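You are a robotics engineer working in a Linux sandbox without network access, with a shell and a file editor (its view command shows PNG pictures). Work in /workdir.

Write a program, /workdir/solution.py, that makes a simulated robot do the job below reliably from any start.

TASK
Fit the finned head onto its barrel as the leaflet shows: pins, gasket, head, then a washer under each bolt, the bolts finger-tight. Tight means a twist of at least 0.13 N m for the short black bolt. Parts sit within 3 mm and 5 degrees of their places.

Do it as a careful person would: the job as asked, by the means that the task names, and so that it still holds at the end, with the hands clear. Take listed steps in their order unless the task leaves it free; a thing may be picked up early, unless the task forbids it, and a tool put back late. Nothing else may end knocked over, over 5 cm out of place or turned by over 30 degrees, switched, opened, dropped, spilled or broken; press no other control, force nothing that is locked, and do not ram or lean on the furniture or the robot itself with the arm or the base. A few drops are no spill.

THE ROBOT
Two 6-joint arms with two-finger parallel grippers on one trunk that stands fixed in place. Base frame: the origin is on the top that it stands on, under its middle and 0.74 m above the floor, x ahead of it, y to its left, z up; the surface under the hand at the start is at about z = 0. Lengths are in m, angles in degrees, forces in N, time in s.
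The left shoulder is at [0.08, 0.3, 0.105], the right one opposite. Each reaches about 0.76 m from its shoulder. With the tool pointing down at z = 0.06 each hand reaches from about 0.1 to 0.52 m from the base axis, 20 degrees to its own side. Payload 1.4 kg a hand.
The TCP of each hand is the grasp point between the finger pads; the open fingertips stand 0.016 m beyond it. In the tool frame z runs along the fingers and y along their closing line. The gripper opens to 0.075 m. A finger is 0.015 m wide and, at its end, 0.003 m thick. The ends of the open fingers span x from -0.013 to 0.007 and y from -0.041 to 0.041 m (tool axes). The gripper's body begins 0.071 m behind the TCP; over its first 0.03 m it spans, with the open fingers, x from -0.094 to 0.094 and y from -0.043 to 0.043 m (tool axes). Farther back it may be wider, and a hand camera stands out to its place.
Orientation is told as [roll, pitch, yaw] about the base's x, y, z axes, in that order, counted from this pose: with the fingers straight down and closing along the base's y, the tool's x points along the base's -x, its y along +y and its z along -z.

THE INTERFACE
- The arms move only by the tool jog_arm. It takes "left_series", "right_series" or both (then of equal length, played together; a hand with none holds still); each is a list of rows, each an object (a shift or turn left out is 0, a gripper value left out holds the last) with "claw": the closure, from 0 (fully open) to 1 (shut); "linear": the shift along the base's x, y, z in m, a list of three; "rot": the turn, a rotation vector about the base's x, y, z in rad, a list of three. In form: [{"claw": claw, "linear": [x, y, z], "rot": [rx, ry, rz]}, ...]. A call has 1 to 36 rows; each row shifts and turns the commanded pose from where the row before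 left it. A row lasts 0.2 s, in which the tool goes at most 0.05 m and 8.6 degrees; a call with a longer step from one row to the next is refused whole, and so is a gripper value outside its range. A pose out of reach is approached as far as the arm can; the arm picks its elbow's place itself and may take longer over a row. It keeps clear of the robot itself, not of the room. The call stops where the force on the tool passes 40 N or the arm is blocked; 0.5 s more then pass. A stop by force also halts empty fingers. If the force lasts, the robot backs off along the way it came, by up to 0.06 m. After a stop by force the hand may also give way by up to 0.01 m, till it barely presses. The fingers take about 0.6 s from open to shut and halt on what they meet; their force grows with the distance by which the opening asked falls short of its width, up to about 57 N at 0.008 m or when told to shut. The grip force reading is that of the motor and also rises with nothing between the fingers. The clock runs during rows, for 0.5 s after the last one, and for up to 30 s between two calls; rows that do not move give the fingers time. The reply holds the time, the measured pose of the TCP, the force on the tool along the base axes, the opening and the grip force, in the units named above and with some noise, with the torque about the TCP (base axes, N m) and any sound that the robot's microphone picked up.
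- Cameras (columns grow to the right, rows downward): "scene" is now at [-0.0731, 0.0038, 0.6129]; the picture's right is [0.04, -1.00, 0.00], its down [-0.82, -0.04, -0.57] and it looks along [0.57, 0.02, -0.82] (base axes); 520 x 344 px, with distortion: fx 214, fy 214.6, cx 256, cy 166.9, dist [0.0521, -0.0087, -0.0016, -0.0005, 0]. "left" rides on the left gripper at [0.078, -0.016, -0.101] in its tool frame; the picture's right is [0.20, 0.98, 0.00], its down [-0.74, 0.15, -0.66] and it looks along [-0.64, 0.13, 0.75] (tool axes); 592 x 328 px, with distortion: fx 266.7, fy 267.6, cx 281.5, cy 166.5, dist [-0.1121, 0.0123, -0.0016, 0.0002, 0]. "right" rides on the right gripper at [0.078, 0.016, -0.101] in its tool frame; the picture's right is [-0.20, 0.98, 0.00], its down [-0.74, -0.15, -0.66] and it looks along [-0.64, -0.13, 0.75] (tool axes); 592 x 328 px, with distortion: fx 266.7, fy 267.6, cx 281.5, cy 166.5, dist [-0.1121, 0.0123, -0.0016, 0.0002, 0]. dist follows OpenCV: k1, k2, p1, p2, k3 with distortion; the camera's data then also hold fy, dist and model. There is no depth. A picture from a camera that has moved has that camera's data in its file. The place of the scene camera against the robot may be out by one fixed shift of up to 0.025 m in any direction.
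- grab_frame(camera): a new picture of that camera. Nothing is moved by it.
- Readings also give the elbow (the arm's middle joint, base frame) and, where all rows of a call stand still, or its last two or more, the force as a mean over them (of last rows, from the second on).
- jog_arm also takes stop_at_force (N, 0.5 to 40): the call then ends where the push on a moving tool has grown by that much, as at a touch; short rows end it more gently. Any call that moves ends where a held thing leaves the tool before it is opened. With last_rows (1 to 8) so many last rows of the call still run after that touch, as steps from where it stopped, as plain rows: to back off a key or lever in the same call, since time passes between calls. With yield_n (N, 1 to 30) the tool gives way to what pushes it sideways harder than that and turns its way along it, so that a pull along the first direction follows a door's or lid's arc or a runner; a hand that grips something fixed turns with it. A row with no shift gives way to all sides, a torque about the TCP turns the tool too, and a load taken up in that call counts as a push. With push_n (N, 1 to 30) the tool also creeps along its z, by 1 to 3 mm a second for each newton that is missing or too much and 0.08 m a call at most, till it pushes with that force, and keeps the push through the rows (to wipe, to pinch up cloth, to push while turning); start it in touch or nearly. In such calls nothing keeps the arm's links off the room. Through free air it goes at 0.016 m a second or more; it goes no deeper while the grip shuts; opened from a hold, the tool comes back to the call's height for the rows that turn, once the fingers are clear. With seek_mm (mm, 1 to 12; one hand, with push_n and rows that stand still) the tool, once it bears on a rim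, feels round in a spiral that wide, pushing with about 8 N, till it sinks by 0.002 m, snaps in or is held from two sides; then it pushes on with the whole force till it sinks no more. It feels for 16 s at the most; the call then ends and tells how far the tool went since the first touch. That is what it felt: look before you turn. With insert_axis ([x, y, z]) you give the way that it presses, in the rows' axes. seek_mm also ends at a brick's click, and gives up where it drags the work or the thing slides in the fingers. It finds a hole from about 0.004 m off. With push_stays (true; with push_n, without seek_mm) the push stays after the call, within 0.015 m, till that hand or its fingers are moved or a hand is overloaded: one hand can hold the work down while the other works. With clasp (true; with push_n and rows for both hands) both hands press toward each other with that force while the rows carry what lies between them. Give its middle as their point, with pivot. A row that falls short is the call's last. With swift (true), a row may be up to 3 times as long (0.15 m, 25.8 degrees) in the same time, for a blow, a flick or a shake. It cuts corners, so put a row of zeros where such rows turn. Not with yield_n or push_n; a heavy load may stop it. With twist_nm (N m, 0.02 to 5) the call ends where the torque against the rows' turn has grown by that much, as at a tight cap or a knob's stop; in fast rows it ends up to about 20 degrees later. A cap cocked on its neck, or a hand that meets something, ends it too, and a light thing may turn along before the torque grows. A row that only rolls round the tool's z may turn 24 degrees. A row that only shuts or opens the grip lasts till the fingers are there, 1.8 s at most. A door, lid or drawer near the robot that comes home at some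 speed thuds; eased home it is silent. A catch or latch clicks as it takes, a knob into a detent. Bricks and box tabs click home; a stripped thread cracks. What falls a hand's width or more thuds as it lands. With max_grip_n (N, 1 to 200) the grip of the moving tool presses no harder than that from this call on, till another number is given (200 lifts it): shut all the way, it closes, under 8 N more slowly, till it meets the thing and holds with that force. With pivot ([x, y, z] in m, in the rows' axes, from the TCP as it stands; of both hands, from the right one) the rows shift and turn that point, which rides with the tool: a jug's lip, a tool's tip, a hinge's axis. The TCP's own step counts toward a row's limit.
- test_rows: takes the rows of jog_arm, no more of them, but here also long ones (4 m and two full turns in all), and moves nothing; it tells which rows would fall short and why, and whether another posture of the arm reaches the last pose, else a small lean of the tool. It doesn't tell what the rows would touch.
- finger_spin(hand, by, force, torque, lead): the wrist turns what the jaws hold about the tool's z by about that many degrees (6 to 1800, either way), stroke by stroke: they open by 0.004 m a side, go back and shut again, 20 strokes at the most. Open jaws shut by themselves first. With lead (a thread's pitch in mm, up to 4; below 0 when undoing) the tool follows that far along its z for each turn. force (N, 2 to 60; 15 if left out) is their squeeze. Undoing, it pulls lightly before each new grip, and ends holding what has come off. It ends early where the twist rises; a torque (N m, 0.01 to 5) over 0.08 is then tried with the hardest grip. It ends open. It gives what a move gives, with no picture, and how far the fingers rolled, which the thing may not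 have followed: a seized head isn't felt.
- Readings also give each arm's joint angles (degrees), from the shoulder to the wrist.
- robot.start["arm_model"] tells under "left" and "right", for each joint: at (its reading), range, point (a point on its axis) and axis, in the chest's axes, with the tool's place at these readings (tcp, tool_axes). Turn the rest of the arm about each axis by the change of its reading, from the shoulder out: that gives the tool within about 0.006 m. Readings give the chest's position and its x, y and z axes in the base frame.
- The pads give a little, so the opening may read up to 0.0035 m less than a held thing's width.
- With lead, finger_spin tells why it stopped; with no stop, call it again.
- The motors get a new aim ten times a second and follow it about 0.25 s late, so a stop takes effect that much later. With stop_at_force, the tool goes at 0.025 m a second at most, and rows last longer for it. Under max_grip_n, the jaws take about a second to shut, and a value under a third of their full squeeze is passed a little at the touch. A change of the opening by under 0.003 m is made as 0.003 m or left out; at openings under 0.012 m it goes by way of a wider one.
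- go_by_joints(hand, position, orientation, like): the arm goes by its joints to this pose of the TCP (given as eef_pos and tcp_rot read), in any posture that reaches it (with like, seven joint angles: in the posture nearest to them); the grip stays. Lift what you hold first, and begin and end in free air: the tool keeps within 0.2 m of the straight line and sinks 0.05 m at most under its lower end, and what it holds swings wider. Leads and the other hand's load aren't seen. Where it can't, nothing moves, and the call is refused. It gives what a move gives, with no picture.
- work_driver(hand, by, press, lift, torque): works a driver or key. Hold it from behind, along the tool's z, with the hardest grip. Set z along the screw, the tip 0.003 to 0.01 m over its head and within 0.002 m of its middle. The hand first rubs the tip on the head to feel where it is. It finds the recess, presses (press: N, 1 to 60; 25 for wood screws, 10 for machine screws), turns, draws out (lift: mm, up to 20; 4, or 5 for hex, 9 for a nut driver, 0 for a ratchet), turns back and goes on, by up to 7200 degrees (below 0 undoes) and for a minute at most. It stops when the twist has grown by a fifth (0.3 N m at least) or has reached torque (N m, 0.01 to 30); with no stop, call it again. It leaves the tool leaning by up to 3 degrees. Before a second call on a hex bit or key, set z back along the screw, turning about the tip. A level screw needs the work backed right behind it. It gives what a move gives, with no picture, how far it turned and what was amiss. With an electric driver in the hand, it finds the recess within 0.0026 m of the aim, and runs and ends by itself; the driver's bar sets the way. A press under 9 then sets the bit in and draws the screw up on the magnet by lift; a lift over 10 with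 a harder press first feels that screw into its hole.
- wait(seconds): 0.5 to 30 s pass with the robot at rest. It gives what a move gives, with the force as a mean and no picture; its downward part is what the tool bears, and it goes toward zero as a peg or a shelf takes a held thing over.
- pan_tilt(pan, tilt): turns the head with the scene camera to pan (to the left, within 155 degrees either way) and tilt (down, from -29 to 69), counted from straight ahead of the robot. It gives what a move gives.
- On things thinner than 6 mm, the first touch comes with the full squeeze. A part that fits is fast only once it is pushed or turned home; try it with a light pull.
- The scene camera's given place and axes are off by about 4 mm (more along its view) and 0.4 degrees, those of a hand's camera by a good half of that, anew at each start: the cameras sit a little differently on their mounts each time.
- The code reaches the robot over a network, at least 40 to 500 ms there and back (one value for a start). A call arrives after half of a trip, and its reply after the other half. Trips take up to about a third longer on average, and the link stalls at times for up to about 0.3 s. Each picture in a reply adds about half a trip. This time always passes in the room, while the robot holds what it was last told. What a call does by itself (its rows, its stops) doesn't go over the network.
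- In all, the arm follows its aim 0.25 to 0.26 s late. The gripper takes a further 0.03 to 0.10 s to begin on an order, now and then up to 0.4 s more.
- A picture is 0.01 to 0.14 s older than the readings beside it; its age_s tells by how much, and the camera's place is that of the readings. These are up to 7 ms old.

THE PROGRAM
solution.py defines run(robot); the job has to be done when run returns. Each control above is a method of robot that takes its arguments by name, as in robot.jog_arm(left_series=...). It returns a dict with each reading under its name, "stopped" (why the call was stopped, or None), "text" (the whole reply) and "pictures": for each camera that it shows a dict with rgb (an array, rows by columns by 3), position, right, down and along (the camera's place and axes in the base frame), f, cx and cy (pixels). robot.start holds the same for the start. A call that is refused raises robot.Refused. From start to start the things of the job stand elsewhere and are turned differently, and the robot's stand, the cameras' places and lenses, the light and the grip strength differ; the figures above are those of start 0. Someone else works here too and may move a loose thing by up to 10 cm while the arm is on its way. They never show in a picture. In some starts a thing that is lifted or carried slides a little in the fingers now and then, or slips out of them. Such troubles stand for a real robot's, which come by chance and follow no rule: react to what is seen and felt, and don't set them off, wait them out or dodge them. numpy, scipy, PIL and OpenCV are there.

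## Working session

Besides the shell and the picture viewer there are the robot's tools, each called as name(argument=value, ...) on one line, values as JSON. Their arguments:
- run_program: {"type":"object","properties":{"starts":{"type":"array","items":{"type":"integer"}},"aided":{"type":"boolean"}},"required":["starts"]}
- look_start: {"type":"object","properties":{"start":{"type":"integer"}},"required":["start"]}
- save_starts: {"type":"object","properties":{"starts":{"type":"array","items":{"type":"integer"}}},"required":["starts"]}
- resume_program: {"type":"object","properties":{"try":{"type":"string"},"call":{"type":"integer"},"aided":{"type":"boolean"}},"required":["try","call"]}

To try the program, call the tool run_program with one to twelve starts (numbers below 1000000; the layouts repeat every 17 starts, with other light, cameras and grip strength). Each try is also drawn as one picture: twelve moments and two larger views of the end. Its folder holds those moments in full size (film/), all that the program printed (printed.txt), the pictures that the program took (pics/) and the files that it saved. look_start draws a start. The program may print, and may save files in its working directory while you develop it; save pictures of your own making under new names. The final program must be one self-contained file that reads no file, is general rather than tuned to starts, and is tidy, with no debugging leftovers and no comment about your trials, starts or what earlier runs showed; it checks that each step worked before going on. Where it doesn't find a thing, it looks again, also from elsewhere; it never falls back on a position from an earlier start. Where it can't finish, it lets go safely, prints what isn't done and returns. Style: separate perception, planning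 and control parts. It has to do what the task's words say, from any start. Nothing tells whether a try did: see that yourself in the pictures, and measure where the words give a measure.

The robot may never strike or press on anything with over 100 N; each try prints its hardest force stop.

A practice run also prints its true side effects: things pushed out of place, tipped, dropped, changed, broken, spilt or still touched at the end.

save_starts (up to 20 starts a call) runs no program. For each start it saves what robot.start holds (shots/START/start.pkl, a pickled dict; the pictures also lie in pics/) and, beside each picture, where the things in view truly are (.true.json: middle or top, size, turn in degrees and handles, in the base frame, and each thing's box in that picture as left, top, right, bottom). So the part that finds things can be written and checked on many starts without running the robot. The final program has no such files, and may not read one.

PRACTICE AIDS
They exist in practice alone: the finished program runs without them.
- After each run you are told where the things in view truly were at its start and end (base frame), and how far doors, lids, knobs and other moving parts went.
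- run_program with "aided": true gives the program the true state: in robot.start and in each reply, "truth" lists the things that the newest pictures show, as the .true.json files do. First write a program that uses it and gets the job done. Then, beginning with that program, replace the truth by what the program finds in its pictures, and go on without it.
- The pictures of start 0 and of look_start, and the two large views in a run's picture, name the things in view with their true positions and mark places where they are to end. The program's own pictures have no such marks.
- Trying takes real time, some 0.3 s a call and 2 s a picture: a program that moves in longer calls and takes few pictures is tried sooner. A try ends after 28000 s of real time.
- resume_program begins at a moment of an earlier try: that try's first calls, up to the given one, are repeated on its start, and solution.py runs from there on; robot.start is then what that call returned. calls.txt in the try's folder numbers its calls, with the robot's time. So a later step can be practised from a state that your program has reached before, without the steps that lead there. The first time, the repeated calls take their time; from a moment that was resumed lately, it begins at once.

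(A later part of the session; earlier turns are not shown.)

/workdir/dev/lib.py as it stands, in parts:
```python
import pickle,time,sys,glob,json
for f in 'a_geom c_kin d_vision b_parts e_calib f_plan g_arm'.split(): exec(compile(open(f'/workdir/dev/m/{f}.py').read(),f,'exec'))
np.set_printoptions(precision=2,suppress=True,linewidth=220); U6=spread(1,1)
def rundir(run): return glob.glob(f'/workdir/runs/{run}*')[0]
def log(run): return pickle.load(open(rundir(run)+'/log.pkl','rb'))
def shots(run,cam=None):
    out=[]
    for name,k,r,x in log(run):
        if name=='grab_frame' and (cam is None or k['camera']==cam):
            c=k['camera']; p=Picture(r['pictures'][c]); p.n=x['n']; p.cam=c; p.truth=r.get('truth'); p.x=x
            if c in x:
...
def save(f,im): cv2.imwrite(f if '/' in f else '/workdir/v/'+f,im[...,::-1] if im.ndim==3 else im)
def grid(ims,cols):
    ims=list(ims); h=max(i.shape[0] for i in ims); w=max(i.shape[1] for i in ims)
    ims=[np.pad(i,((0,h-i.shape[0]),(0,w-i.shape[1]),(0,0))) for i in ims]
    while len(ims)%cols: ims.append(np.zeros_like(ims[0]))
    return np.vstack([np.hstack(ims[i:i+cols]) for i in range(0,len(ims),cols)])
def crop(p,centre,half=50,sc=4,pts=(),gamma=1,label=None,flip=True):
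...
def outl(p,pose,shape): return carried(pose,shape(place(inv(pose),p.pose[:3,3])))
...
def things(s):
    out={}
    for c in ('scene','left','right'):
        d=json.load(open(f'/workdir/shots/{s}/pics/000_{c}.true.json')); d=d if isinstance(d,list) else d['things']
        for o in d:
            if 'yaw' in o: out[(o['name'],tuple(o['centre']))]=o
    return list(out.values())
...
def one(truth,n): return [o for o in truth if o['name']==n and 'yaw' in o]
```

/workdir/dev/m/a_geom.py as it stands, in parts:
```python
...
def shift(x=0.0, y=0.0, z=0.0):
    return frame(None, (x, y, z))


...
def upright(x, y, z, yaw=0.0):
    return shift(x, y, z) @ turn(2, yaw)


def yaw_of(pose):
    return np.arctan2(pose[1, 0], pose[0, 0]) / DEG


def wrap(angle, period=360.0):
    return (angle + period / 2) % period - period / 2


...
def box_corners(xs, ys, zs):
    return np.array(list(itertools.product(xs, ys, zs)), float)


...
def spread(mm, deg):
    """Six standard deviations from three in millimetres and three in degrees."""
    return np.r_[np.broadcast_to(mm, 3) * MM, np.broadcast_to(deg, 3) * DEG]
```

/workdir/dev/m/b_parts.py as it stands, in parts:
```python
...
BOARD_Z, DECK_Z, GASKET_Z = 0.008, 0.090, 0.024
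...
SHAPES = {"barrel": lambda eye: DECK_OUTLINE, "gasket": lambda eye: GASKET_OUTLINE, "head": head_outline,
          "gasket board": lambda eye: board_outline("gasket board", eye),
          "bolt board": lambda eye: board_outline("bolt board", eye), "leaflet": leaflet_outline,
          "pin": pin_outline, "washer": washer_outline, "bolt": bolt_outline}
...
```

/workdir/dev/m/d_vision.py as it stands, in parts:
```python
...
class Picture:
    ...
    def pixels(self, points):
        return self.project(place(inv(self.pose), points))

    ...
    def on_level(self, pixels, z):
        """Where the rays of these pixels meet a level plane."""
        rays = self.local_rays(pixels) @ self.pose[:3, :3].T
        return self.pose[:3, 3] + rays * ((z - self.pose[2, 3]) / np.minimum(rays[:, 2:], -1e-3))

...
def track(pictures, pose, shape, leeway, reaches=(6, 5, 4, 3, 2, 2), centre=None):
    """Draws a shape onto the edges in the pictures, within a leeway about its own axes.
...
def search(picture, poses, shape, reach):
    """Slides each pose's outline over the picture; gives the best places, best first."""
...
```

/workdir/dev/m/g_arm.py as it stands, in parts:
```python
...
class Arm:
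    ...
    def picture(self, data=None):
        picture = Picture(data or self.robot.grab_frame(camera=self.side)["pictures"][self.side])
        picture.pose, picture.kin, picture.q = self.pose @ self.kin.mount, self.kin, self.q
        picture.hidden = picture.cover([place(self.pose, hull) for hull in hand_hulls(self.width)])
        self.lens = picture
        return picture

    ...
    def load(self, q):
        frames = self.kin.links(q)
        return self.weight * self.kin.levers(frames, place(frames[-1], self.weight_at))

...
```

run_program(starts=[17,18,19,20,21,22,26,27,28,32,33,24], aided=true)

```text
start 17: the program ran to its end; ended at 13 s after 12 calls; force stops 0; side effects: none; picture: runs/023_start17/film.png
truly, at the start (base frame, m): finned cylinder barrel middle [0.321, 0.064, 0.045], turned -163.0 degrees; locating pin middle [0.311, 0.442, 0.012], turned -25.0 degrees; locating pin middle [0.44, 0.215, 0.02], turned 163.0 degrees; copper head gasket middle [0.379, 0.336, 0.023], turned -89.0 degrees; finned cylinder head middle [0.279, -0.151, 0.036], turned 166.0 degrees; thick washer middle [0.313, -0.247, 0.018], turned -90.0 degrees; thick washer middle [0.313, -0.297, 0.018], turned -90.0 degrees; thick washer middle [0.373, -0.247, 0.018], turned -90.0 degrees; thick washer middle [0.373, -0.297, 0.018], turned -90.0 degrees; short black bolt middle [0.443, -0.116, 0.037], turned -90.0 degrees; short black bolt middle [0.443, -0.166, 0.037], turned -90.0 degrees; short black bolt middle [0.425, -0.31, 0.016], turned 56.0 degrees; short black bolt middle [0.54, -0.212, 0.008], turned 44.0 degrees; gasket board middle [0.378, 0.301, 0.011], turned -89.0 degrees; bolt board middle [0.368, -0.191, 0.019], turned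 -90.0 degrees; leaflet middle [0.609, 0.106, 0.133], turned -89.0 degrees
truly, at the end (base frame, m): finned cylinder barrel middle [0.321, 0.064, 0.045], turned -163.0 degrees; locating pin middle [0.311, 0.442, 0.012], turned -25.0 degrees; copper head gasket middle [0.379, 0.336, 0.023], turned -89.0 degrees; finned cylinder head middle [0.279, -0.151, 0.036], turned 166.0 degrees; thick washer middle [0.313, -0.247, 0.018], turned -90.0 degrees; thick washer middle [0.313, -0.297, 0.018], turned -90.0 degrees; thick washer middle [0.373, -0.247, 0.018], turned -90.0 degrees; thick washer middle [0.373, -0.297, 0.018], turned -90.0 degrees; short black bolt middle [0.443, -0.116, 0.037], turned -90.0 degrees; short black bolt middle [0.443, -0.166, 0.037], turned -90.0 degrees; short black bolt middle [0.425, -0.31, 0.016], turned 56.0 degrees; short black bolt middle [0.54, -0.212, 0.008], turned 44.0 degrees; gasket board middle [0.378, 0.301, 0.011], turned -89.0 degrees; white wiping cloth middle [0.304, -0.623, 0.018], its own corners [[0.345, -0.707, 0.001], [0.268, -0.67, 0.001], [0.257, -0.623, 0.001], [0.34, -0.493, 0.001]], 30% lying open; bolt board middle [0.368, -0.191, 0.019], turned -90.0 degrees; orange wiping cloth middle [0.065, -0.596, 0.015], its own corners [[0.021, -0.717, 0.01], [0.059, -0.639, 0.001], [0.13, -0.493, 0.001], [0.16, -0.615, 0.001]], 32% lying open

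start 18: the program ran to its end; ended at 15 s after 12 calls; force stops 0; side effects: none; picture: runs/023_start18/film.png
truly, at the start (base frame, m): finned cylinder barrel middle [0.326, -0.023, 0.045], turned 143.0 degrees; locating pin middle [0.404, 0.158, 0.02], turned -146.0 degrees; locating pin middle [0.451, 0.25, 0.02], turned 133.0 degrees; copper head gasket middle [0.36, 0.249, 0.023], turned -92.0 degrees; finned cylinder head middle [0.354, -0.233, 0.036], turned -90.0 degrees; thick washer middle [0.318, -0.344, 0.018], turned -90.0 degrees; thick washer middle [0.318, -0.394, 0.018], turned -90.0 degrees; thick washer middle [0.378, -0.344, 0.018], turned -90.0 degrees; thick washer middle [0.378, -0.394, 0.018], turned -90.0 degrees; short black bolt middle [0.449, -0.213, 0.037], turned -90.0 degrees; short black bolt middle [0.43, -0.455, 0.008], turned 112.0 degrees; short black bolt middle [0.448, -0.313, 0.037], turned -90.0 degrees; short black bolt middle [0.448, -0.363, 0.037], turned -90.0 degrees; bolt board middle [0.373, -0.288, 0.019], turned -90.0 degrees; gasket board middle [0.358, 0.215, 0.011], turned -92.0 degrees; leaflet middle [0.607, -0.017, 0.133], turned -92.0 degrees
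truly, at the end (base frame, m): finned cylinder barrel middle [0.326, -0.023, 0.045], turned 143.0 degrees; locating pin middle [0.404, 0.158, 0.02], turned -146.0 degrees; locating pin middle [0.451, 0.25, 0.02], turned 133.0 degrees; copper head gasket middle [0.36, 0.249, 0.023], turned -92.0 degrees; finned cylinder head middle [0.354, -0.233, 0.036], turned -90.0 degrees; thick washer middle [0.318, -0.344, 0.018], turned -90.0 degrees; thick washer middle [0.318, -0.394, 0.018], turned -90.0 degrees; thick washer middle [0.378, -0.344, 0.018], turned -90.0 degrees; thick washer middle [0.378, -0.394, 0.018], turned -90.0 degrees; short black bolt middle [0.449, -0.213, 0.037], turned -90.0 degrees; short black bolt middle [0.43, -0.455, 0.008], turned 112.0 degrees; short black bolt middle [0.448, -0.313, 0.037], turned -90.0 degrees; short black bolt middle [0.448, -0.363, 0.037], turned -90.0 degrees; bolt board middle [0.373, -0.288, 0.019], turned -90.0 degrees; gasket board middle [0.358, 0.215, 0.011], turned -92.0 degrees; white wiping cloth middle [0.304, -0.723, 0.018], its own corners [[0.345, -0.807, 0.001], [0.268, -0.77, 0.001], [0.257, -0.723, 0.001], [0.34, -0.593, 0.001]], 30% lying open

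start 19: the program ran to its end; ended at 16 s after 12 calls; force stops 0; side effects: none; picture: runs/023_start19/film.png
truly, at the start (base frame, m): finned cylinder barrel middle [0.347, 0.069, 0.045], turned -68.0 degrees; locating pin middle [0.412, 0.352, 0.02], turned -3.0 degrees; locating pin middle [0.342, 0.435, 0.012], turned -156.0 degrees; copper head gasket middle [0.319, 0.339, 0.023], turned -90.0 degrees; finned cylinder head middle [0.258, -0.133, 0.036], turned 36.0 degrees; thick washer middle [0.263, -0.247, 0.018], turned -90.0 degrees; thick washer middle [0.263, -0.297, 0.018], turned -90.0 degrees; thick washer middle [0.323, -0.247, 0.018], turned -90.0 degrees; thick washer middle [0.323, -0.297, 0.018], turned -90.0 degrees; short black bolt middle [0.363, -0.205, 0.016], turned 120.0 degrees; short black bolt middle [0.355, -0.115, 0.016], turned -179.0 degrees; short black bolt middle [0.392, -0.354, 0.008], turned -113.0 degrees; short black bolt middle [0.37, -0.269, 0.016], turned 36.0 degrees; gasket board middle [0.318, 0.304, 0.011], turned -90.0 degrees; bolt board middle [0.318, -0.191, 0.019], turned -90.0 degrees; leaflet middle [0.58, -0.022, 0.133], turned -90.0 degrees
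truly, at the end (base frame, m): finned cylinder barrel middle [0.347, 0.069, 0.045], turned -68.0 degrees; locating pin middle [0.412, 0.352, 0.02], turned -3.0 degrees; locating pin middle [0.342, 0.435, 0.012], turned -156.0 degrees; copper head gasket middle [0.319, 0.339, 0.023], turned -90.0 degrees; finned cylinder head middle [0.258, -0.133, 0.036], turned 36.0 degrees; thick washer middle [0.263, -0.247, 0.018], turned -90.0 degrees; thick washer middle [0.263, -0.297, 0.018], turned -90.0 degrees; thick washer middle [0.323, -0.247, 0.018], turned -90.0 degrees; thick washer middle [0.323, -0.297, 0.018], turned -90.0 degrees; short black bolt middle [0.363, -0.205, 0.016], turned 120.0 degrees; short black bolt middle [0.355, -0.115, 0.016], turned -179.0 degrees; short black bolt middle [0.392, -0.354, 0.008], turned -113.0 degrees; short black bolt middle [0.37, -0.269, 0.016], turned 36.0 degrees; gasket board middle [0.318, 0.304, 0.011], turned -90.0 degrees; white wiping cloth middle [0.254, -0.623, 0.018], its own corners [[0.295, -0.707, 0.001], [0.218, -0.67, 0.001], [0.207, -0.623, 0.001], [0.29, -0.493, 0.001]], 30% lying open; bolt board middle [0.318, -0.191, 0.019], turned -90.0 degrees

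start 20: the program ran to its end; ended at 18 s after 12 calls; force stops 0; side effects: none; picture: runs/023_start20/film.png
truly, at the start (base frame, m): finned cylinder barrel middle [0.218, 0.115, 0.045], turned 164.0 degrees; locating pin middle [0.334, 0.435, 0.02], turned -13.0 degrees; locating pin middle [0.349, 0.483, 0.012], turned 41.0 degrees; copper head gasket middle [0.255, 0.375, 0.023], turned -83.0 degrees; finned cylinder head middle [0.216, -0.082, 0.036], turned -2.0 degrees; thick washer middle [0.213, -0.197, 0.018], turned -90.0 degrees; thick washer middle [0.213, -0.247, 0.018], turned -90.0 degrees; thick washer middle [0.273, -0.197, 0.018], turned -90.0 degrees; thick washer middle [0.273, -0.247, 0.018], turned -90.0 degrees; short black bolt middle [0.363, -0.039, 0.016], turned 115.0 degrees; short black bolt middle [0.306, -0.189, 0.02], turned 65.0 degrees; short black bolt middle [0.303, -0.096, 0.016], turned 50.0 degrees; short black bolt middle [0.343, -0.261, 0.016], turned 153.0 degrees; gasket board middle [0.258, 0.34, 0.011], turned -83.0 degrees; bolt board middle [0.268, -0.141, 0.019], turned -90.0 degrees; leaflet middle [0.511, 0.01, 0.133], turned -88.0 degrees
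truly, at the end (base frame, m): finned cylinder barrel middle [0.218, 0.115, 0.045], turned 164.0 degrees; locating pin middle [0.334, 0.435, 0.02], turned -13.0 degrees; locating pin middle [0.349, 0.483, 0.012], turned 41.0 degrees; copper head gasket middle [0.255, 0.375, 0.023], turned -83.0 degrees; finned cylinder head middle [0.216, -0.082, 0.036], turned -2.0 degrees; thick washer middle [0.213, -0.197, 0.018], turned -90.0 degrees; thick washer middle [0.213, -0.247, 0.018], turned -90.0 degrees; thick washer middle [0.273, -0.197, 0.018], turned -90.0 degrees; thick washer middle [0.273, -0.247, 0.018], turned -90.0 degrees; short black bolt middle [0.363, -0.039, 0.016], turned 115.0 degrees; short black bolt middle [0.306, -0.189, 0.02], turned 65.0 degrees; short black bolt middle [0.303, -0.096, 0.016], turned 50.0 degrees; short black bolt middle [0.343, -0.261, 0.016], turned 153.0 degrees; gasket board middle [0.258, 0.34, 0.011], turned -83.0 degrees; white wiping cloth middle [0.204, -0.573, 0.018], its own corners [[0.245, -0.657, 0.001], [0.168, -0.62, 0.001], [0.157, -0.573, 0.001], [0.24, -0.443, 0.001]], 30% lying open; bolt board middle [0.268, -0.141, 0.019], turned -90.0 degrees

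start 21: the program ran to its end; ended at 13 s after 12 calls; force stops 0; side effects: none; picture: runs/023_start21/film.png
truly, at the start (base frame, m): finned cylinder barrel middle [0.34, 0.033, 0.045], turned -178.0 degrees; locating pin middle [0.385, 0.194, 0.013], turned -76.0 degrees; locating pin middle [0.391, 0.311, 0.02], turned -80.0 degrees; copper head gasket middle [0.296, 0.286, 0.023], turned -76.0 degrees; finned cylinder head middle [0.264, -0.157, 0.036], turned 32.0 degrees; thick washer middle [0.26, -0.277, 0.018], turned -91.0 degrees; thick washer middle [0.259, -0.327, 0.018], turned -91.0 degrees; thick washer middle [0.32, -0.278, 0.018], turned -91.0 degrees; thick washer middle [0.319, -0.328, 0.018], turned -91.0 degrees; short black bolt middle [0.392, -0.148, 0.037], turned -91.0 degrees; short black bolt middle [0.365, -0.323, 0.016], turned 105.0 degrees; short black bolt middle [0.286, -0.388, 0.008], turned -32.0 degrees; short black bolt middle [0.363, -0.241, 0.016], turned 80.0 degrees; bolt board middle [0.316, -0.222, 0.019], turned -91.0 degrees; gasket board middle [0.304, 0.252, 0.011], turned -76.0 degrees; leaflet middle [0.569, -0.024, 0.133], turned -94.0 degrees
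truly, at the end (base frame, m): finned cylinder barrel middle [0.34, 0.033, 0.045], turned -178.0 degrees; copper head gasket middle [0.296, 0.286, 0.023], turned -76.0 degrees; finned cylinder head middle [0.264, -0.157, 0.036], turned 32.0 degrees; thick washer middle [0.26, -0.277, 0.018], turned -91.0 degrees; thick washer middle [0.259, -0.327, 0.018], turned -91.0 degrees; thick washer middle [0.32, -0.278, 0.018], turned -91.0 degrees; thick washer middle [0.319, -0.328, 0.018], turned -91.0 degrees; short black bolt middle [0.392, -0.148, 0.037], turned -91.0 degrees; short black bolt middle [0.365, -0.323, 0.016], turned 105.0 degrees; short black bolt middle [0.286, -0.388, 0.008], turned -32.0 degrees; short black bolt middle [0.363, -0.241, 0.016], turned 80.0 degrees; gasket board middle [0.304, 0.252, 0.011], turned -76.0 degrees; bolt board middle [0.316, -0.222, 0.019], turned -91.0 degrees; white wiping cloth middle [0.254, -0.673, 0.018], its own corners [[0.295, -0.757, 0.001], [0.218, -0.72, 0.001], [0.207, -0.673, 0.001], [0.29, -0.543, 0.001]], 30% lying open

start 22: the program ran to its end; ended at 15 s after 12 calls; force stops 0; side effects: none; picture: runs/023_start22/film.png
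truly, at the start (base frame, m): finned cylinder barrel middle [0.316, 0.07, 0.045], turned -106.0 degrees; locating pin middle [0.292, 0.267, 0.02], turned -162.0 degrees; locating pin middle [0.434, 0.343, 0.02], turned 176.0 degrees; copper head gasket middle [0.331, 0.375, 0.023], turned -82.0 degrees; finned cylinder head middle [0.313, -0.145, 0.036], turned -94.0 degrees; thick washer middle [0.313, -0.247, 0.018], turned -90.0 degrees; thick washer middle [0.313, -0.297, 0.018], turned -90.0 degrees; thick washer middle [0.373, -0.247, 0.018], turned -90.0 degrees; thick washer middle [0.373, -0.297, 0.018], turned -90.0 degrees; short black bolt middle [0.413, -0.096, 0.016], turned 60.0 degrees; short black bolt middle [0.443, -0.166, 0.037], turned -90.0 degrees; short black bolt middle [0.443, -0.216, 0.037], turned -90.0 degrees; short black bolt middle [0.428, -0.326, 0.013], turned -49.0 degrees; gasket board middle [0.335, 0.34, 0.011], turned -82.0 degrees; bolt board middle [0.368, -0.191, 0.019], turned -90.0 degrees; leaflet middle [0.629, 0.031, 0.133], turned -90.0 degrees
truly, at the end (base frame, m): finned cylinder barrel middle [0.316, 0.07, 0.045], turned -106.0 degrees; locating pin middle [0.292, 0.267, 0.02], turned -162.0 degrees; locating pin middle [0.434, 0.343, 0.02], turned 176.0 degrees; copper head gasket middle [0.331, 0.375, 0.023], turned -82.0 degrees; finned cylinder head middle [0.313, -0.145, 0.036], turned -94.0 degrees; thick washer middle [0.313, -0.247, 0.018], turned -90.0 degrees; thick washer middle [0.313, -0.297, 0.018], turned -90.0 degrees; thick washer middle [0.373, -0.247, 0.018], turned -90.0 degrees; thick washer middle [0.373, -0.297, 0.018], turned -90.0 degrees; short black bolt middle [0.413, -0.096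, 0.016], turned 60.0 degrees; short black bolt middle [0.443, -0.166, 0.037], turned -90.0 degrees; short black bolt middle [0.443, -0.216, 0.037], turned -90.0 degrees; short black bolt middle [0.428, -0.326, 0.013], turned -49.0 degrees; gasket board middle [0.335, 0.34, 0.011], turned -82.0 degrees; white wiping cloth middle [0.304, -0.623, 0.018], its own corners [[0.345, -0.707, 0.001], [0.268, -0.67, 0.001], [0.257, -0.623, 0.001], [0.34, -0.493, 0.001]], 30% lying open; bolt board middle [0.368, -0.191, 0.019], turned -90.0 degrees

start 26: the program ran to its end; ended at 13 s after 12 calls; force stops 0; side effects: none; picture: runs/023_start26/film.png
truly, at the start (base frame, m): finned cylinder barrel middle [0.289, 0.075, 0.045], turned 112.0 degrees; locating pin middle [0.347, 0.345, 0.02], turned 155.0 degrees; copper head gasket middle [0.26, 0.382, 0.023], turned -89.0 degrees; finned cylinder head middle [0.248, -0.136, 0.036], turned -90.0 degrees; thick washer middle [0.213, -0.247, 0.018], turned -90.0 degrees; thick washer middle [0.213, -0.297, 0.018], turned -90.0 degrees; thick washer middle [0.273, -0.247, 0.018], turned -90.0 degrees; thick washer middle [0.273, -0.297, 0.018], turned -90.0 degrees; short black bolt middle [0.343, -0.116, 0.037], turned -90.0 degrees; short black bolt middle [0.34, -0.34, 0.008], turned -117.0 degrees; short black bolt middle [0.343, -0.216, 0.037], turned -90.0 degrees; short black bolt middle [0.322, -0.297, 0.016], turned -141.0 degrees; gasket board middle [0.259, 0.347, 0.011], turned -89.0 degrees; bolt board middle [0.268, -0.191, 0.019], turned -90.0 degrees; leaflet middle [0.511, 0.012, 0.133], turned -87.0 degrees; white wiping cloth middle [0.204, -0.623, 0.018], its own corners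 [[0.245, -0.707, 0.001], [0.168, -0.67, 0.001], [0.157, -0.623, 0.001], [0.24, -0.493, 0.001]], 30% lying open
truly, at the end (base frame, m): finned cylinder barrel middle [0.289, 0.075, 0.045], turned 112.0 degrees; locating pin middle [0.347, 0.345, 0.02], turned 155.0 degrees; locating pin middle [0.169, 0.376, 0.02], turned -179.0 degrees; copper head gasket middle [0.26, 0.382, 0.023], turned -89.0 degrees; finned cylinder head middle [0.248, -0.136, 0.036], turned -90.0 degrees; thick washer middle [0.213, -0.247, 0.018], turned -90.0 degrees; thick washer middle [0.213, -0.297, 0.018], turned -90.0 degrees; thick washer middle [0.273, -0.247, 0.018], turned -90.0 degrees; thick washer middle [0.273, -0.297, 0.018], turned -90.0 degrees; short black bolt middle [0.343, -0.116, 0.037], turned -90.0 degrees; short black bolt middle [0.34, -0.34, 0.008], turned -117.0 degrees; short black bolt middle [0.343, -0.216, 0.037], turned -90.0 degrees; short black bolt middle [0.322, -0.297, 0.016], turned -141.0 degrees; gasket board middle [0.259, 0.347, 0.011], turned -89.0 degrees; white wiping cloth middle [0.204, -0.623, 0.018], its own corners [[0.245, -0.707, 0.001], [0.168, -0.67, 0.001], [0.157, -0.623, 0.001], [0.24, -0.493, 0.001]], 30% lying open; bolt board middle [0.268, -0.191, 0.019], turned -90.0 degrees

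start 27: the program ran to its end; ended at 15 s after 12 calls; force stops 0; side effects: none; picture: runs/023_start27/film.png
truly, at the start (base frame, m): finned cylinder barrel middle [0.308, 0.069, 0.045], turned -90.0 degrees; locating pin middle [0.269, 0.257, 0.02], turned 30.0 degrees; locating pin middle [0.253, 0.279, 0.02], turned -128.0 degrees; copper head gasket middle [0.317, 0.382, 0.023], turned -80.0 degrees; finned cylinder head middle [0.231, -0.118, 0.036], turned -66.0 degrees; thick washer middle [0.263, -0.244, 0.018], turned -88.0 degrees; thick washer middle [0.264, -0.294, 0.018], turned -88.0 degrees; thick washer middle [0.322, -0.242, 0.018], turned -88.0 degrees; thick washer middle [0.324, -0.292, 0.018], turned -88.0 degrees; short black bolt middle [0.387, -0.32, 0.013], turned -144.0 degrees; short black bolt middle [0.39, -0.159, 0.037], turned -88.0 degrees; short black bolt middle [0.33, -0.141, 0.016], turned 160.0 degrees; short black bolt middle [0.28, -0.347, 0.008], turned -68.0 degrees; gasket board middle [0.322, 0.348, 0.011], turned -80.0 degrees; bolt board middle [0.316, -0.187, 0.019], turned -88.0 degrees; leaflet middle [0.542, -0.002, 0.133], turned -89.0 degrees
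truly, at the end (base frame, m): finned cylinder barrel middle [0.308, 0.069, 0.045], turned -90.0 degrees; locating pin middle [0.269, 0.257, 0.02], turned 30.0 degrees; locating pin middle [0.253, 0.279, 0.02], turned -128.0 degrees; copper head gasket middle [0.317, 0.382, 0.023], turned -80.0 degrees; finned cylinder head middle [0.231, -0.118, 0.036], turned -66.0 degrees; thick washer middle [0.263, -0.244, 0.018], turned -88.0 degrees; thick washer middle [0.264, -0.294, 0.018], turned -88.0 degrees; thick washer middle [0.322, -0.242, 0.018], turned -88.0 degrees; thick washer middle [0.324, -0.292, 0.018], turned -88.0 degrees; short black bolt middle [0.387, -0.32, 0.013], turned -144.0 degrees; short black bolt middle [0.39, -0.159, 0.037], turned -88.0 degrees; short black bolt middle [0.33, -0.141, 0.016], turned 160.0 degrees; short black bolt middle [0.28, -0.347, 0.008], turned -68.0 degrees; gasket board middle [0.322, 0.348, 0.011], turned -80.0 degrees; white wiping cloth middle [0.254, -0.623, 0.018], its own corners [[0.295, -0.707, 0.001], [0.218, -0.67, 0.001], [0.207, -0.623, 0.001], [0.29, -0.493, 0.001]], 30% lying open; bolt board middle [0.316, -0.187, 0.019], turned -88.0 degrees

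start 28: the program ran to its end; ended at 18 s after 12 calls; force stops 0; side effects: none; picture: runs/023_start28/film.png
truly, at the start (base frame, m): finned cylinder barrel middle [0.293, 0.021, 0.045], turned 158.0 degrees; locating pin middle [0.274, 0.367, 0.012], turned 4.0 degrees; locating pin middle [0.381, 0.377, 0.012], turned -3.0 degrees; copper head gasket middle [0.309, 0.279, 0.023], turned -89.0 degrees; finned cylinder head middle [0.232, -0.185, 0.036], turned -114.0 degrees; thick washer middle [0.263, -0.297, 0.018], turned -90.0 degrees; thick washer middle [0.263, -0.347, 0.018], turned -90.0 degrees; thick washer middle [0.323, -0.297, 0.018], turned -90.0 degrees; thick washer middle [0.323, -0.347, 0.018], turned -90.0 degrees; short black bolt middle [0.393, -0.166, 0.037], turned -90.0 degrees; short black bolt middle [0.314, -0.401, 0.008], turned -4.0 degrees; short black bolt middle [0.337, -0.205, 0.016], turned 7.0 degrees; short black bolt middle [0.395, -0.349, 0.016], turned -169.0 degrees; bolt board middle [0.318, -0.241, 0.019], turned -90.0 degrees; gasket board middle [0.308, 0.244, 0.011], turned -89.0 degrees; leaflet middle [0.551, -0.054, 0.133], turned -93.0 degrees
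truly, at the end (base frame, m): finned cylinder barrel middle [0.293, 0.021, 0.045], turned 158.0 degrees; locating pin middle [0.274, 0.367, 0.012], turned 4.0 degrees; locating pin middle [0.381, 0.377, 0.012], turned -3.0 degrees; copper head gasket middle [0.309, 0.279, 0.023], turned -89.0 degrees; finned cylinder head middle [0.232, -0.185, 0.036], turned -114.0 degrees; thick washer middle [0.263, -0.297, 0.018], turned -90.0 degrees; thick washer middle [0.263, -0.347, 0.018], turned -90.0 degrees; thick washer middle [0.323, -0.297, 0.018], turned -90.0 degrees; thick washer middle [0.323, -0.347, 0.018], turned -90.0 degrees; short black bolt middle [0.393, -0.166, 0.037], turned -90.0 degrees; short black bolt middle [0.314, -0.401, 0.008], turned -4.0 degrees; short black bolt middle [0.337, -0.205, 0.016], turned 7.0 degrees; short black bolt middle [0.395, -0.349, 0.016], turned -169.0 degrees; bolt board middle [0.318, -0.241, 0.019], turned -90.0 degrees; gasket board middle [0.308, 0.244, 0.011], turned -89.0 degrees; white wiping cloth middle [0.254, -0.673, 0.018], its own corners [[0.295, -0.757, 0.001], [0.218, -0.72, 0.001], [0.207, -0.673, 0.001], [0.29, -0.543, 0.001]], 30% lying open

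start 32: the program ran to its end; ended at 13 s after 12 calls; force stops 0; side effects: none; picture: runs/023_start32/film.png
truly, at the start (base frame, m): finned cylinder barrel middle [0.333, -0.034, 0.045], turned -74.0 degrees; copper head gasket middle [0.305, 0.237, 0.023], turned -87.0 degrees; finned cylinder head middle [0.231, -0.237, 0.036], turned -54.0 degrees; thick washer middle [0.263, -0.347, 0.018], turned -90.0 degrees; thick washer middle [0.323, -0.347, 0.018], turned -90.0 degrees; thick washer middle [0.323, -0.397, 0.018], turned -90.0 degrees; short black bolt middle [0.393, -0.216, 0.037], turned -90.0 degrees; short black bolt middle [0.347, -0.213, 0.016], turned -99.0 degrees; short black bolt middle [0.341, -0.294, 0.016], turned -176.0 degrees; short black bolt middle [0.328, -0.249, 0.016], turned 104.0 degrees; bolt board middle [0.318, -0.291, 0.019], turned -90.0 degrees; gasket board middle [0.306, 0.202, 0.011], turned -87.0 degrees; leaflet middle [0.568, -0.066, 0.133], turned -92.0 degrees
truly, at the end (base frame, m): finned cylinder barrel middle [0.333, -0.034, 0.045], turned -74.0 degrees; copper head gasket middle [0.305, 0.237, 0.023], turned -87.0 degrees; finned cylinder head middle [0.231, -0.237, 0.036], turned -54.0 degrees; thick washer middle [0.263, -0.347, 0.018], turned -90.0 degrees; thick washer middle [0.263, -0.397, 0.018], turned -90.0 degrees; thick washer middle [0.323, -0.347, 0.018], turned -90.0 degrees; thick washer middle [0.323, -0.397, 0.018], turned -90.0 degrees; short black bolt middle [0.393, -0.216, 0.037], turned -90.0 degrees; short black bolt middle [0.347, -0.213, 0.016], turned -99.0 degrees; short black bolt middle [0.341, -0.294, 0.016], turned -176.0 degrees; short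 black bolt middle [0.328, -0.249, 0.016], turned 104.0 degrees; bolt board middle [0.318, -0.291, 0.019], turned -90.0 degrees; gasket board middle [0.306, 0.202, 0.011], turned -87.0 degrees; white wiping cloth middle [0.254, -0.723, 0.018], its own corners [[0.295, -0.807, 0.001], [0.218, -0.77, 0.001], [0.207, -0.723, 0.001], [0.29, -0.593, 0.001]], 30% lying open

start 33: the program ran to its end; ended at 14 s after 12 calls; force stops 0; side effects: none; picture: runs/023_start33/film.png
truly, at the start (base frame, m): finned cylinder barrel middle [0.325, 0.096, 0.045], turned 88.0 degrees; locating pin middle [0.373, 0.444, 0.012], turned -118.0 degrees; copper head gasket middle [0.369, 0.339, 0.023], turned -90.0 degrees; finned cylinder head middle [0.293, -0.094, 0.036], turned -38.0 degrees; thick washer middle [0.311, -0.239, 0.018], turned -93.0 degrees; thick washer middle [0.308, -0.289, 0.018], turned -93.0 degrees; thick washer middle [0.371, -0.242, 0.018], turned -93.0 degrees; thick washer middle [0.368, -0.292, 0.018], turned -93.0 degrees; short black bolt middle [0.447, -0.115, 0.037], turned -93.0 degrees; short black bolt middle [0.345, -0.344, 0.008], turned -104.0 degrees; short black bolt middle [0.442, -0.215, 0.037], turned -93.0 degrees; short black bolt middle [0.427, -0.307, 0.016], turned -34.0 degrees; gasket board middle [0.368, 0.304, 0.011], turned -90.0 degrees; bolt board middle [0.369, -0.186, 0.019], turned -93.0 degrees; leaflet middle [0.613, 0.057, 0.133], turned -92.0 degrees; white wiping cloth middle [0.304, -0.623, 0.018], its own corners [[0.345, -0.707, 0.001], [0.268, -0.67, 0.001], [0.257, -0.623, 0.001], [0.34, -0.493, 0.001]], 30% lying open
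truly, at the end (base frame, m): finned cylinder barrel middle [0.325, 0.096, 0.045], turned 88.0 degrees; locating pin middle [0.373, 0.444, 0.012], turned -118.0 degrees; copper head gasket middle [0.369, 0.339, 0.023], turned -90.0 degrees; finned cylinder head middle [0.293, -0.094, 0.036], turned -38.0 degrees; thick washer middle [0.311, -0.239, 0.018], turned -93.0 degrees; thick washer middle [0.308, -0.289, 0.018], turned -93.0 degrees; thick washer middle [0.371, -0.242, 0.018], turned -93.0 degrees; thick washer middle [0.368, -0.292, 0.018], turned -93.0 degrees; short black bolt middle [0.447, -0.115, 0.037], turned -93.0 degrees; short black bolt middle [0.345, -0.344, 0.008], turned -104.0 degrees; short black bolt middle [0.442, -0.215, 0.037], turned -93.0 degrees; short black bolt middle [0.427, -0.307, 0.016], turned -34.0 degrees; gasket board middle [0.368, 0.304, 0.011], turned -90.0 degrees; white wiping cloth middle [0.304, -0.623, 0.018], its own corners [[0.345, -0.707, 0.001], [0.268, -0.67, 0.001], [0.257, -0.623, 0.001], [0.34, -0.493, 0.001]], 30% lying open; bolt board middle [0.369, -0.186, 0.019], turned -93.0 degrees; orange wiping cloth middle [0.065, -0.596, 0.015], its own corners [[0.021, -0.717, 0.01], [0.059, -0.639, 0.001], [0.13, -0.493, 0.001], [0.16, -0.615, 0.001]], 32% lying open

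start 24: the program ran to its end; ended at 15 s after 12 calls; force stops 0; side effects: none; picture: runs/023_start24/film.png
truly, at the start (base frame, m): finned cylinder barrel middle [0.277, 0.073, 0.045], turned 18.0 degrees; locating pin middle [0.185, 0.234, 0.02], turned 34.0 degrees; locating pin middle [0.328, 0.415, 0.012], turned -12.0 degrees; copper head gasket middle [0.269, 0.339, 0.023], turned -90.0 degrees; finned cylinder head middle [0.187, -0.126, 0.036], turned 117.0 degrees; thick washer middle [0.213, -0.247, 0.018], turned -90.0 degrees; thick washer middle [0.213, -0.297, 0.018], turned -90.0 degrees; thick washer middle [0.273, -0.247, 0.018], turned -90.0 degrees; thick washer middle [0.273, -0.297, 0.018], turned -90.0 degrees; short black bolt middle [0.308, -0.094, 0.016], turned 76.0 degrees; short black bolt middle [0.404, -0.102, 0.008], turned 161.0 degrees; short black bolt middle [0.343, -0.216, 0.037], turned -90.0 degrees; short black bolt middle [0.264, -0.346, 0.008], turned -44.0 degrees; gasket board middle [0.268, 0.304, 0.011], turned -90.0 degrees; bolt board middle [0.268, -0.191, 0.019], turned -90.0 degrees; leaflet middle [0.521, 0.027, 0.133], turned -87.0 degrees
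truly, at the end (base frame, m): finned cylinder barrel middle [0.277, 0.073, 0.045], turned 18.0 degrees; locating pin middle [0.185, 0.234, 0.02], turned 34.0 degrees; locating pin middle [0.328, 0.415, 0.012], turned -12.0 degrees; copper head gasket middle [0.269, 0.339, 0.023], turned -90.0 degrees; finned cylinder head middle [0.187, -0.126, 0.036], turned 117.0 degrees; thick washer middle [0.213, -0.247, 0.018], turned -90.0 degrees; thick washer middle [0.213, -0.297, 0.018], turned -90.0 degrees; thick washer middle [0.273, -0.247, 0.018], turned -90.0 degrees; thick washer middle [0.273, -0.297, 0.018], turned -90.0 degrees; short black bolt middle [0.308, -0.094, 0.016], turned 76.0 degrees; short black bolt middle [0.404, -0.102, 0.008], turned 161.0 degrees; short black bolt middle [0.343, -0.216, 0.037], turned -90.0 degrees; short black bolt middle [0.264, -0.346, 0.008], turned -44.0 degrees; gasket board middle [0.268, 0.304, 0.011], turned -90.0 degrees; bolt board middle [0.268, -0.191, 0.019], turned -90.0 degrees; white wiping cloth middle [0.204, -0.623, 0.018], its own corners [[0.245, -0.707, 0.001], [0.168, -0.67, 0.001], [0.157, -0.623, 0.001], [0.24, -0.493, 0.001]], 30% lying open
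```

```bash
cd /workdir/runs; cat 023_start17/out.txt; for d in 023_*; do tail -2 $d/out.txt | head -1; done | sort | uniq -c; grep -h -A3 '^\[\[' 023_start{18,19,20}/out.txt | grep -v True | head -24
```

```text
True
True
True
[[1.47 1.44 0.29 0.03 0.02 0.07]
 [1.45 1.46 0.18 0.02 0.03 0.09]
 [1.58 1.39 0.39 0.   0.01 0.05]]
True
True
True
[[-3.07 -0.57  0.08  0.03  0.02  0.08]
 [-3.07 -0.59  0.09  0.03  0.01  0.07]
 [-2.96 -0.69  0.27 -0.   -0.01  0.03]]
Traceback (most recent call last):
  File "solution.py", line 1148, in dev_run
    try: body(job)
         ~~~~^^^^^
  File "solution.py", line 1187, in body
    o = tr(t)[0]; j.bench.things.append(Thing(n, upright(*o['centre'][:2], z, o['yaw']) @ shift(0, 0.011 * (n == 'gasket'), 0)))
        ~~~~~^^^
IndexError: list index out of range
[12 13s c0] end; real 10 s
     12 IndexError: list index out of range
[[-0.22 -0.35 -0.06 -0.02  0.03  0.13]
 [-0.25 -0.36 -0.05 -0.02  0.04  0.13]
 [-0.19 -0.48  0.54 -0.03  0.04  0.07]]
--
[[-0.32  1.43 -0.14  0.02  0.05  0.11]
 [-0.3   1.42 -0.04  0.02  0.05  0.11]
 [-0.39  1.25  1.    0.01  0.07  0.08]]
Traceback (most recent call last):
--
[[-0.52 -1.35 -6.32  0.01  0.02  0.07]
 [-0.53 -1.32 -6.34  0.01  0.03  0.07]
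 [-0.48 -1.57 -4.69 -0.    0.02  0.01]]
--
[[-0.21  0.33 -5.24 -0.    0.03  0.1 ]
 [-0.2   0.29 -5.16 -0.01  0.02  0.08]
 [-0.12  0.1  -3.92 -0.01  0.01  0.07]]
Traceback (most recent call last):
--
[[-0.07  1.21 -0.86  0.03 -0.02 -0.01]
 [-0.07  1.21 -0.84  0.03 -0.02 -0.01]
 [ 0.13  1.14 -0.74  0.01 -0.06 -0.02]]
--
[[ 0.96 -1.06 -1.94 -0.01 -0.01 -0.03]
 [ 0.96 -1.11 -1.91 -0.02 -0.01 -0.03]
```

```bash
cd /workdir/dev; python3 - <<'E'
s=open('lib.py').read()
s=s.replace("def log(run): return pickle.load(open(rundir(run)+'/log.pkl','rb'))","""def log(run):
    f=open(rundir(run)+'/log.pkl','rb'); out=[]
    try:
        while True: out.append(pickle.load(f))
    except EOFError: pass
    return out[0] if isinstance(out[0],list) else out""")
s=s.replace("for f in 'a_geom c_kin d_vision b_parts e_calib f_plan g_arm'.split(): exec(compile(open(f'/workdir/dev/m/{f}.py').read(),f,'exec'))","for f in open('/workdir/dev/order.txt').read().split(): exec(compile(open(f'/workdir/dev/m/{f}.py').read(),f'/workdir/dev/m/{f}.py','exec'))")
s+='''
def alltruth(run):
    T={}
    for name,k,r,x in log(run):
        for o in r.get('truth') or []:
            if 'yaw' in o: T[o['name'],tuple(o['centre'])]=o
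    return list(T.values())
NAMES={'barrel':('finned cylinder barrel',.09),'gasket':('copper head gasket',.024),'head':('finned cylinder head',.008),'gasket board':('gasket board',0),'bolt board':('bolt board',0),'leaflet':('leaflet',0)}
def truepose(T,n):
    o=one(T,NAMES[n][0])[0]; return upright(*o['centre'][:2],NAMES[n][1],o['yaw'])@shift(0,.011*(n=='gasket'),0)
'''
open('lib.py','w').write(s)
E
echo a_geom c_kin d_vision b_parts e_calib f_plan g_arm > order.txt
rm -f ../v/a.png; cat > l3.py <<'E'
exec(open('lib.py').read())
ims=[]
for s in [17, 18, 19, 20, 21, 22, 26, 27, 28, 32, 33, 24]:
    p=shots('023_start%d'%s,'scene')[0]; im=p.rgb[:270].copy(); cv2.putText(im,str(s),(3,14),0,.5,(255,0,0),1); ims.append(im)
save('a.png',grid(ims,3))
E
python3 l3.py
```

```text
(no output)
```

View /workdir/v/a.png

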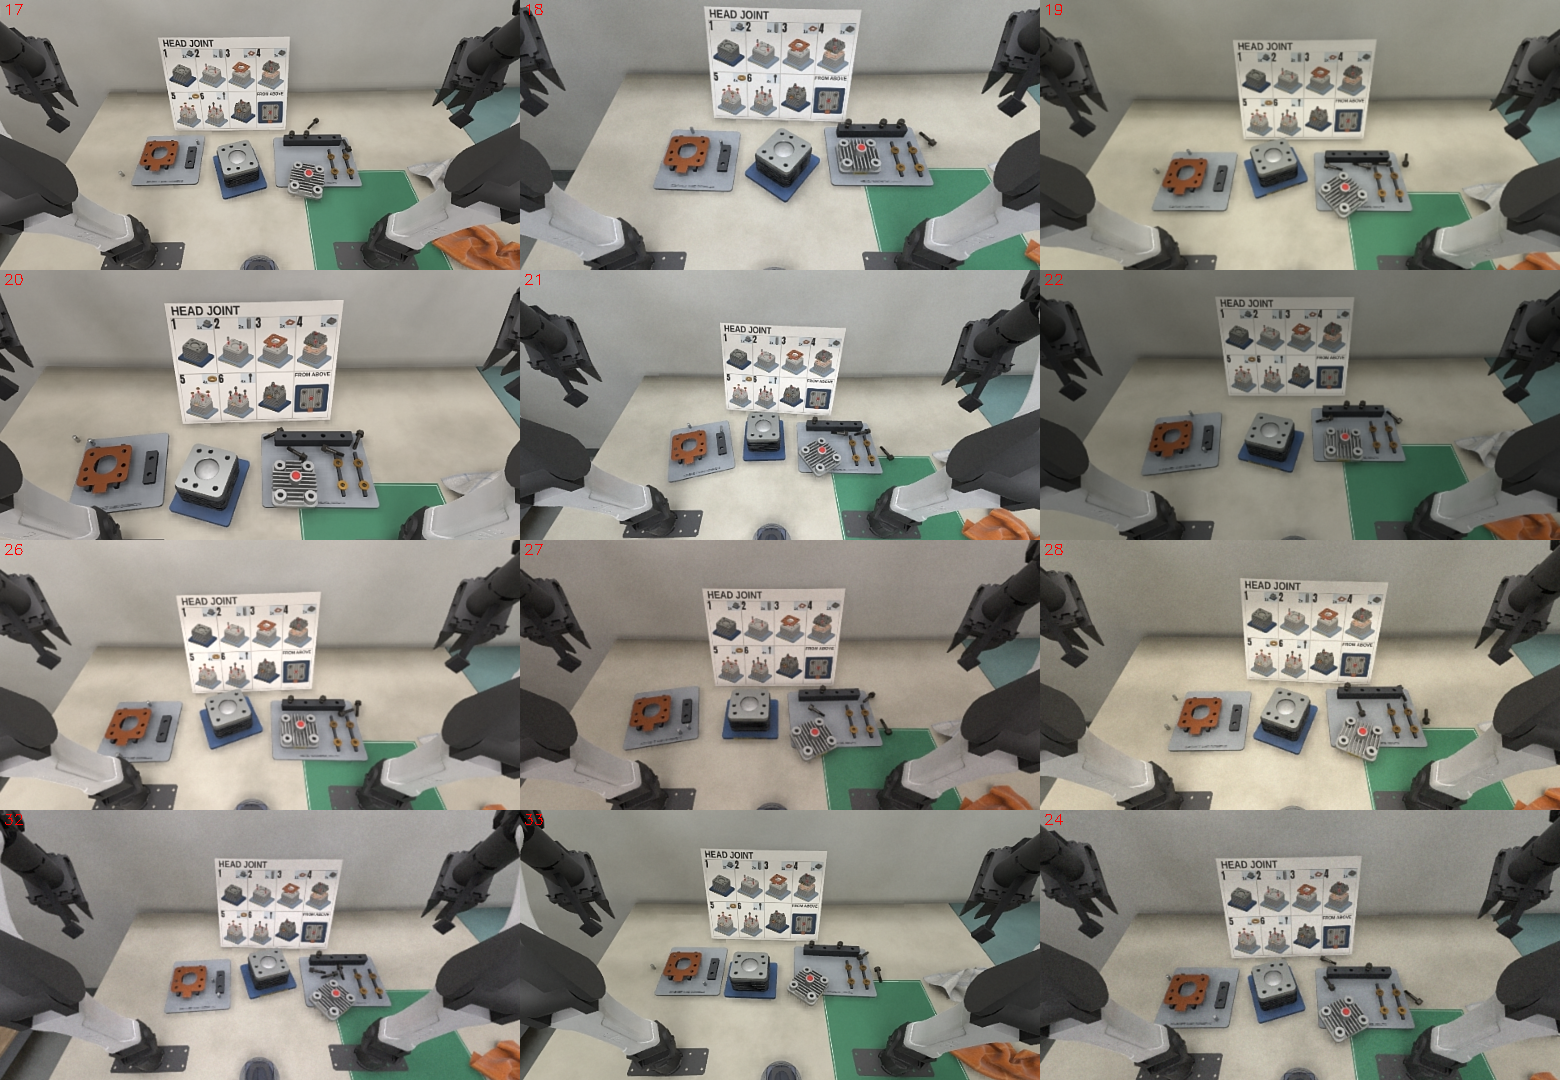

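```bash
cd /workdir/dev; cat > m/e_find.py <<'E'


# ---------------------------------------------------------------- perception: finding the large things

LEVELS = {"barrel": DECK_Z, "gasket": GASKET_Z, "head": BOARD_Z, "gasket board": 0.0, "bolt board": 0.0, "leaflet": 0.0}
PAINTS = {"barrel": ("blue", 0.012), "gasket": ("copper", GASKET_Z), "head": ("red", 0.063)}


def painted(rgb, colour):
    r, g, b = np.moveaxis(rgb + 8.0, -1, 0)
    return {"blue": lambda: (b > 1.4 * r) & (b > 1.15 * g),
            "copper": lambda: (r > 1.35 * g) & (r > 1.7 * b) & (g > 1.05 * b),
            "red": lambda: (r > 1.5 * g) & (g < 1.25 * b),
            "brass": lambda: (r > 1.65 * b) & (g > 1.35 * b) & (r < 1.6 * g) & (r > 1.05 * g),
            "yellow": lambda: (r > 1.5 * b) & (g > 1.4 * b) & (r < 1.35 * g)}[colour]()


def within_reach(points):
    return (points[..., 0] > 0.1) & (points[..., 0] < 0.62) & (np.abs(points[..., 1]) < 0.62)


def patches(picture, colour, z, least):
    """Where patches of a colour would be if they lay at a height, the largest first."""
    mask = (painted(picture.smooth, colour) & ~picture.hidden).astype(np.uint8)
    contours, _ = cv2.findContours(cv2.dilate(mask, np.ones((3, 3))), cv2.RETR_EXTERNAL, cv2.CHAIN_APPROX_SIMPLE)
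    found = []
    for contour in contours:
        rim = picture.on_level(cv2.convexHull(contour)[:, 0], z)
        middle, size, _ = cv2.minAreaRect(rim[:, :2].astype(np.float32))
        if min(size) > least and within_reach(np.array(middle)):
            found.append((min(size), np.r_[middle, z]))
    return [point for _, point in sorted(found, key=lambda f: -f[0])]


def find_large(picture, name):
    """Looks for a large thing all over the table in a picture from afar; gives its rough pose or None."""
    if name in PAINTS:
        spots = patches(picture, *PAINTS[name], 0.012 if name == "head" else 0.05)[:3]
        yaws, reach = np.arange(0, 180, 6), 14
    else:
        xs, ys = np.arange(0.24, 0.5, 0.08), np.arange(-0.44, 0.45, 0.08)
        spots = box_corners(xs + 0.25, ys[3:-3], [0]) if name == "leaflet" else box_corners(xs, ys, [0])
        yaws, reach = np.arange(-114, -65, 4), 20
    poses = [upright(x, y, LEVELS[name], yaw) for x, y, _ in spots for yaw in yaws]
    fits = []
    for pose in search(picture, poses, SHAPES[name], reach)[:8]:
        level = upright(*picture.on_level(picture.pixels(pose[:3, 3]), LEVELS[name])[0], yaw_of(pose))
        fits.append(track([picture], level, SHAPES[name], spread(20, (0.4, 0.4, 6)), (4, 3, 3, 2, 2)))
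    best = max(fits, key=lambda fit: fit.score * fit.shown, default=None)
    return best
E
echo a_geom c_kin d_vision b_parts e_find e_calib f_plan g_arm > order.txt
cat > l4.py <<'E'
exec(open('lib.py').read())
ims=[]
for s in [17, 18, 19, 20, 21, 22, 26, 27, 28, 32, 33, 24]:
    p=shots('023_start%d'%s,'scene')[0]; T=things(s%17); out=[]; t0=time.time(); O=[]
    for n in LEVELS:
        f=find_large(p,n)
        if f is None: out.append(n+' None'); continue
        P=truepose(T,n); out.append('%.2f %s %.0f'%(f.score,((f.pose-P)[:3,3]*1e3).round().astype(int),wrap(yaw_of(f.pose)-yaw_of(P),180))); O.append(outl(p,f.pose,SHAPES[n]))
    print(s,' | '.join(out),'%.1f'%(time.time()-t0))
    ims.append(crop(p,(256,130),(170,110),1.7,O))
save('a.png',grid(ims,3))
E
rm -f ../v/a.png; python3 l4.py
```

```text
17 0.88 [14 -5 -1] 0 | 0.83 [12 -6 -1] 0 | 0.90 [14 -5  3] 1 | 0.93 [14 -6 -3] 0 | 0.82 [11 -3  7] 0 | 0.91 [25 -3  3] 1 2.4
18 0.99 [14  4 13] -0 | 0.80 [15  3 15] -0 | 0.94 [17  4  9] -0 | 0.89 [17  2 11] -1 | 0.88 [15  7 12] -0 | 0.80 [50 10  5] -1 2.4
19 0.81 [-12  -1   3] -1 | 0.81 [-11  -1   2] -0 | 0.94 [-11  -1   3] 0 | 0.80 [-12  -3   2] -1 | 0.75 [-14   1   5] -0 | 0.96 [-2 -2  6] -0 2.4
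20 0.98 [-14  -8  12] 0 | 0.82 [-13  -8  10] -0 | 0.99 [-13  -7   9] 0 | 0.74 [-10  -6   5] -1 | 0.79 [-14  -7  11] -0 | 0.76 [ 13 -14   4] 0 2.3
21 0.87 [-7 11 14] -0 | 0.86 [-8 10 18] 0 | 0.91 [-7 12 13] -0 | 0.83 [-9  9 17] -0 | 0.81 [-9 14 16] -0 | 0.85 [ 3 10 17] -1 2.3
22 0.86 [-3  4 12] 0 | 0.82 [-2  4 10] -0 | 0.92 [-2  5  8] 0 | 0.85 [0 5 7] -1 | 0.77 [-4  7 11] -0 | 0.84 [ 7  4 13] -1 2.4
26 0.93 [-2  9 14] -0 | 0.83 [ 2  9 11] -0 | 0.95 [-3  9 14] -1 | 0.67 [ 0  7 13] -1 | 0.74 [-5 11 17] -0 | 0.72 [24  2  9] 0 2.3
27 0.80 [-3  9  3] -0 | 0.84 [-4  7  6] 1 | 0.95 [-3 10  2] 0 | 0.89 [-1  8  2] -0 | 0.72 [-3 12  2] -1 | 0.88 [8 9 5] -1 2.3
28 0.98 [-3  9  9] 1 | 0.78 [-4  9  9] -1 | 0.93 [-3  9 10] -0 | 0.89 [-3  9  6] -1 | 0.79 [-3 12 10] -0 | 0.88 [ 7 10 11] -1 2.3
32 0.80 [11 -5 18] 0 | 0.83 [12 -7 14] 1 | 0.88 [15 -6 16] 1 | 0.82 [ 9 -9 15] 0 | 0.78 [14 -4 18] 0 | 0.88 [24 -6 18] -0 2.3
33 0.97 [ 11 -12   9] -0 | 0.78 [  9 -14  13] -0 | 0.87 [ 12 -12   7] -0 | 0.89 [ 11 -13  10] -1 | 0.84 [ 10 -10   9] 0 | 0.83 [ 21 -12  12] -0 2.3
24 0.94 [ 6 -7 14] -0 | 0.82 [ 6 -9 17] -0 | 0.96 [ 6 -6 13] 0 | 0.80 [ 7 -8 14] -1 | 0.73 [ 5 -5 16] -0 | 0.72 [ 52 -18   1] -0 2.3
```

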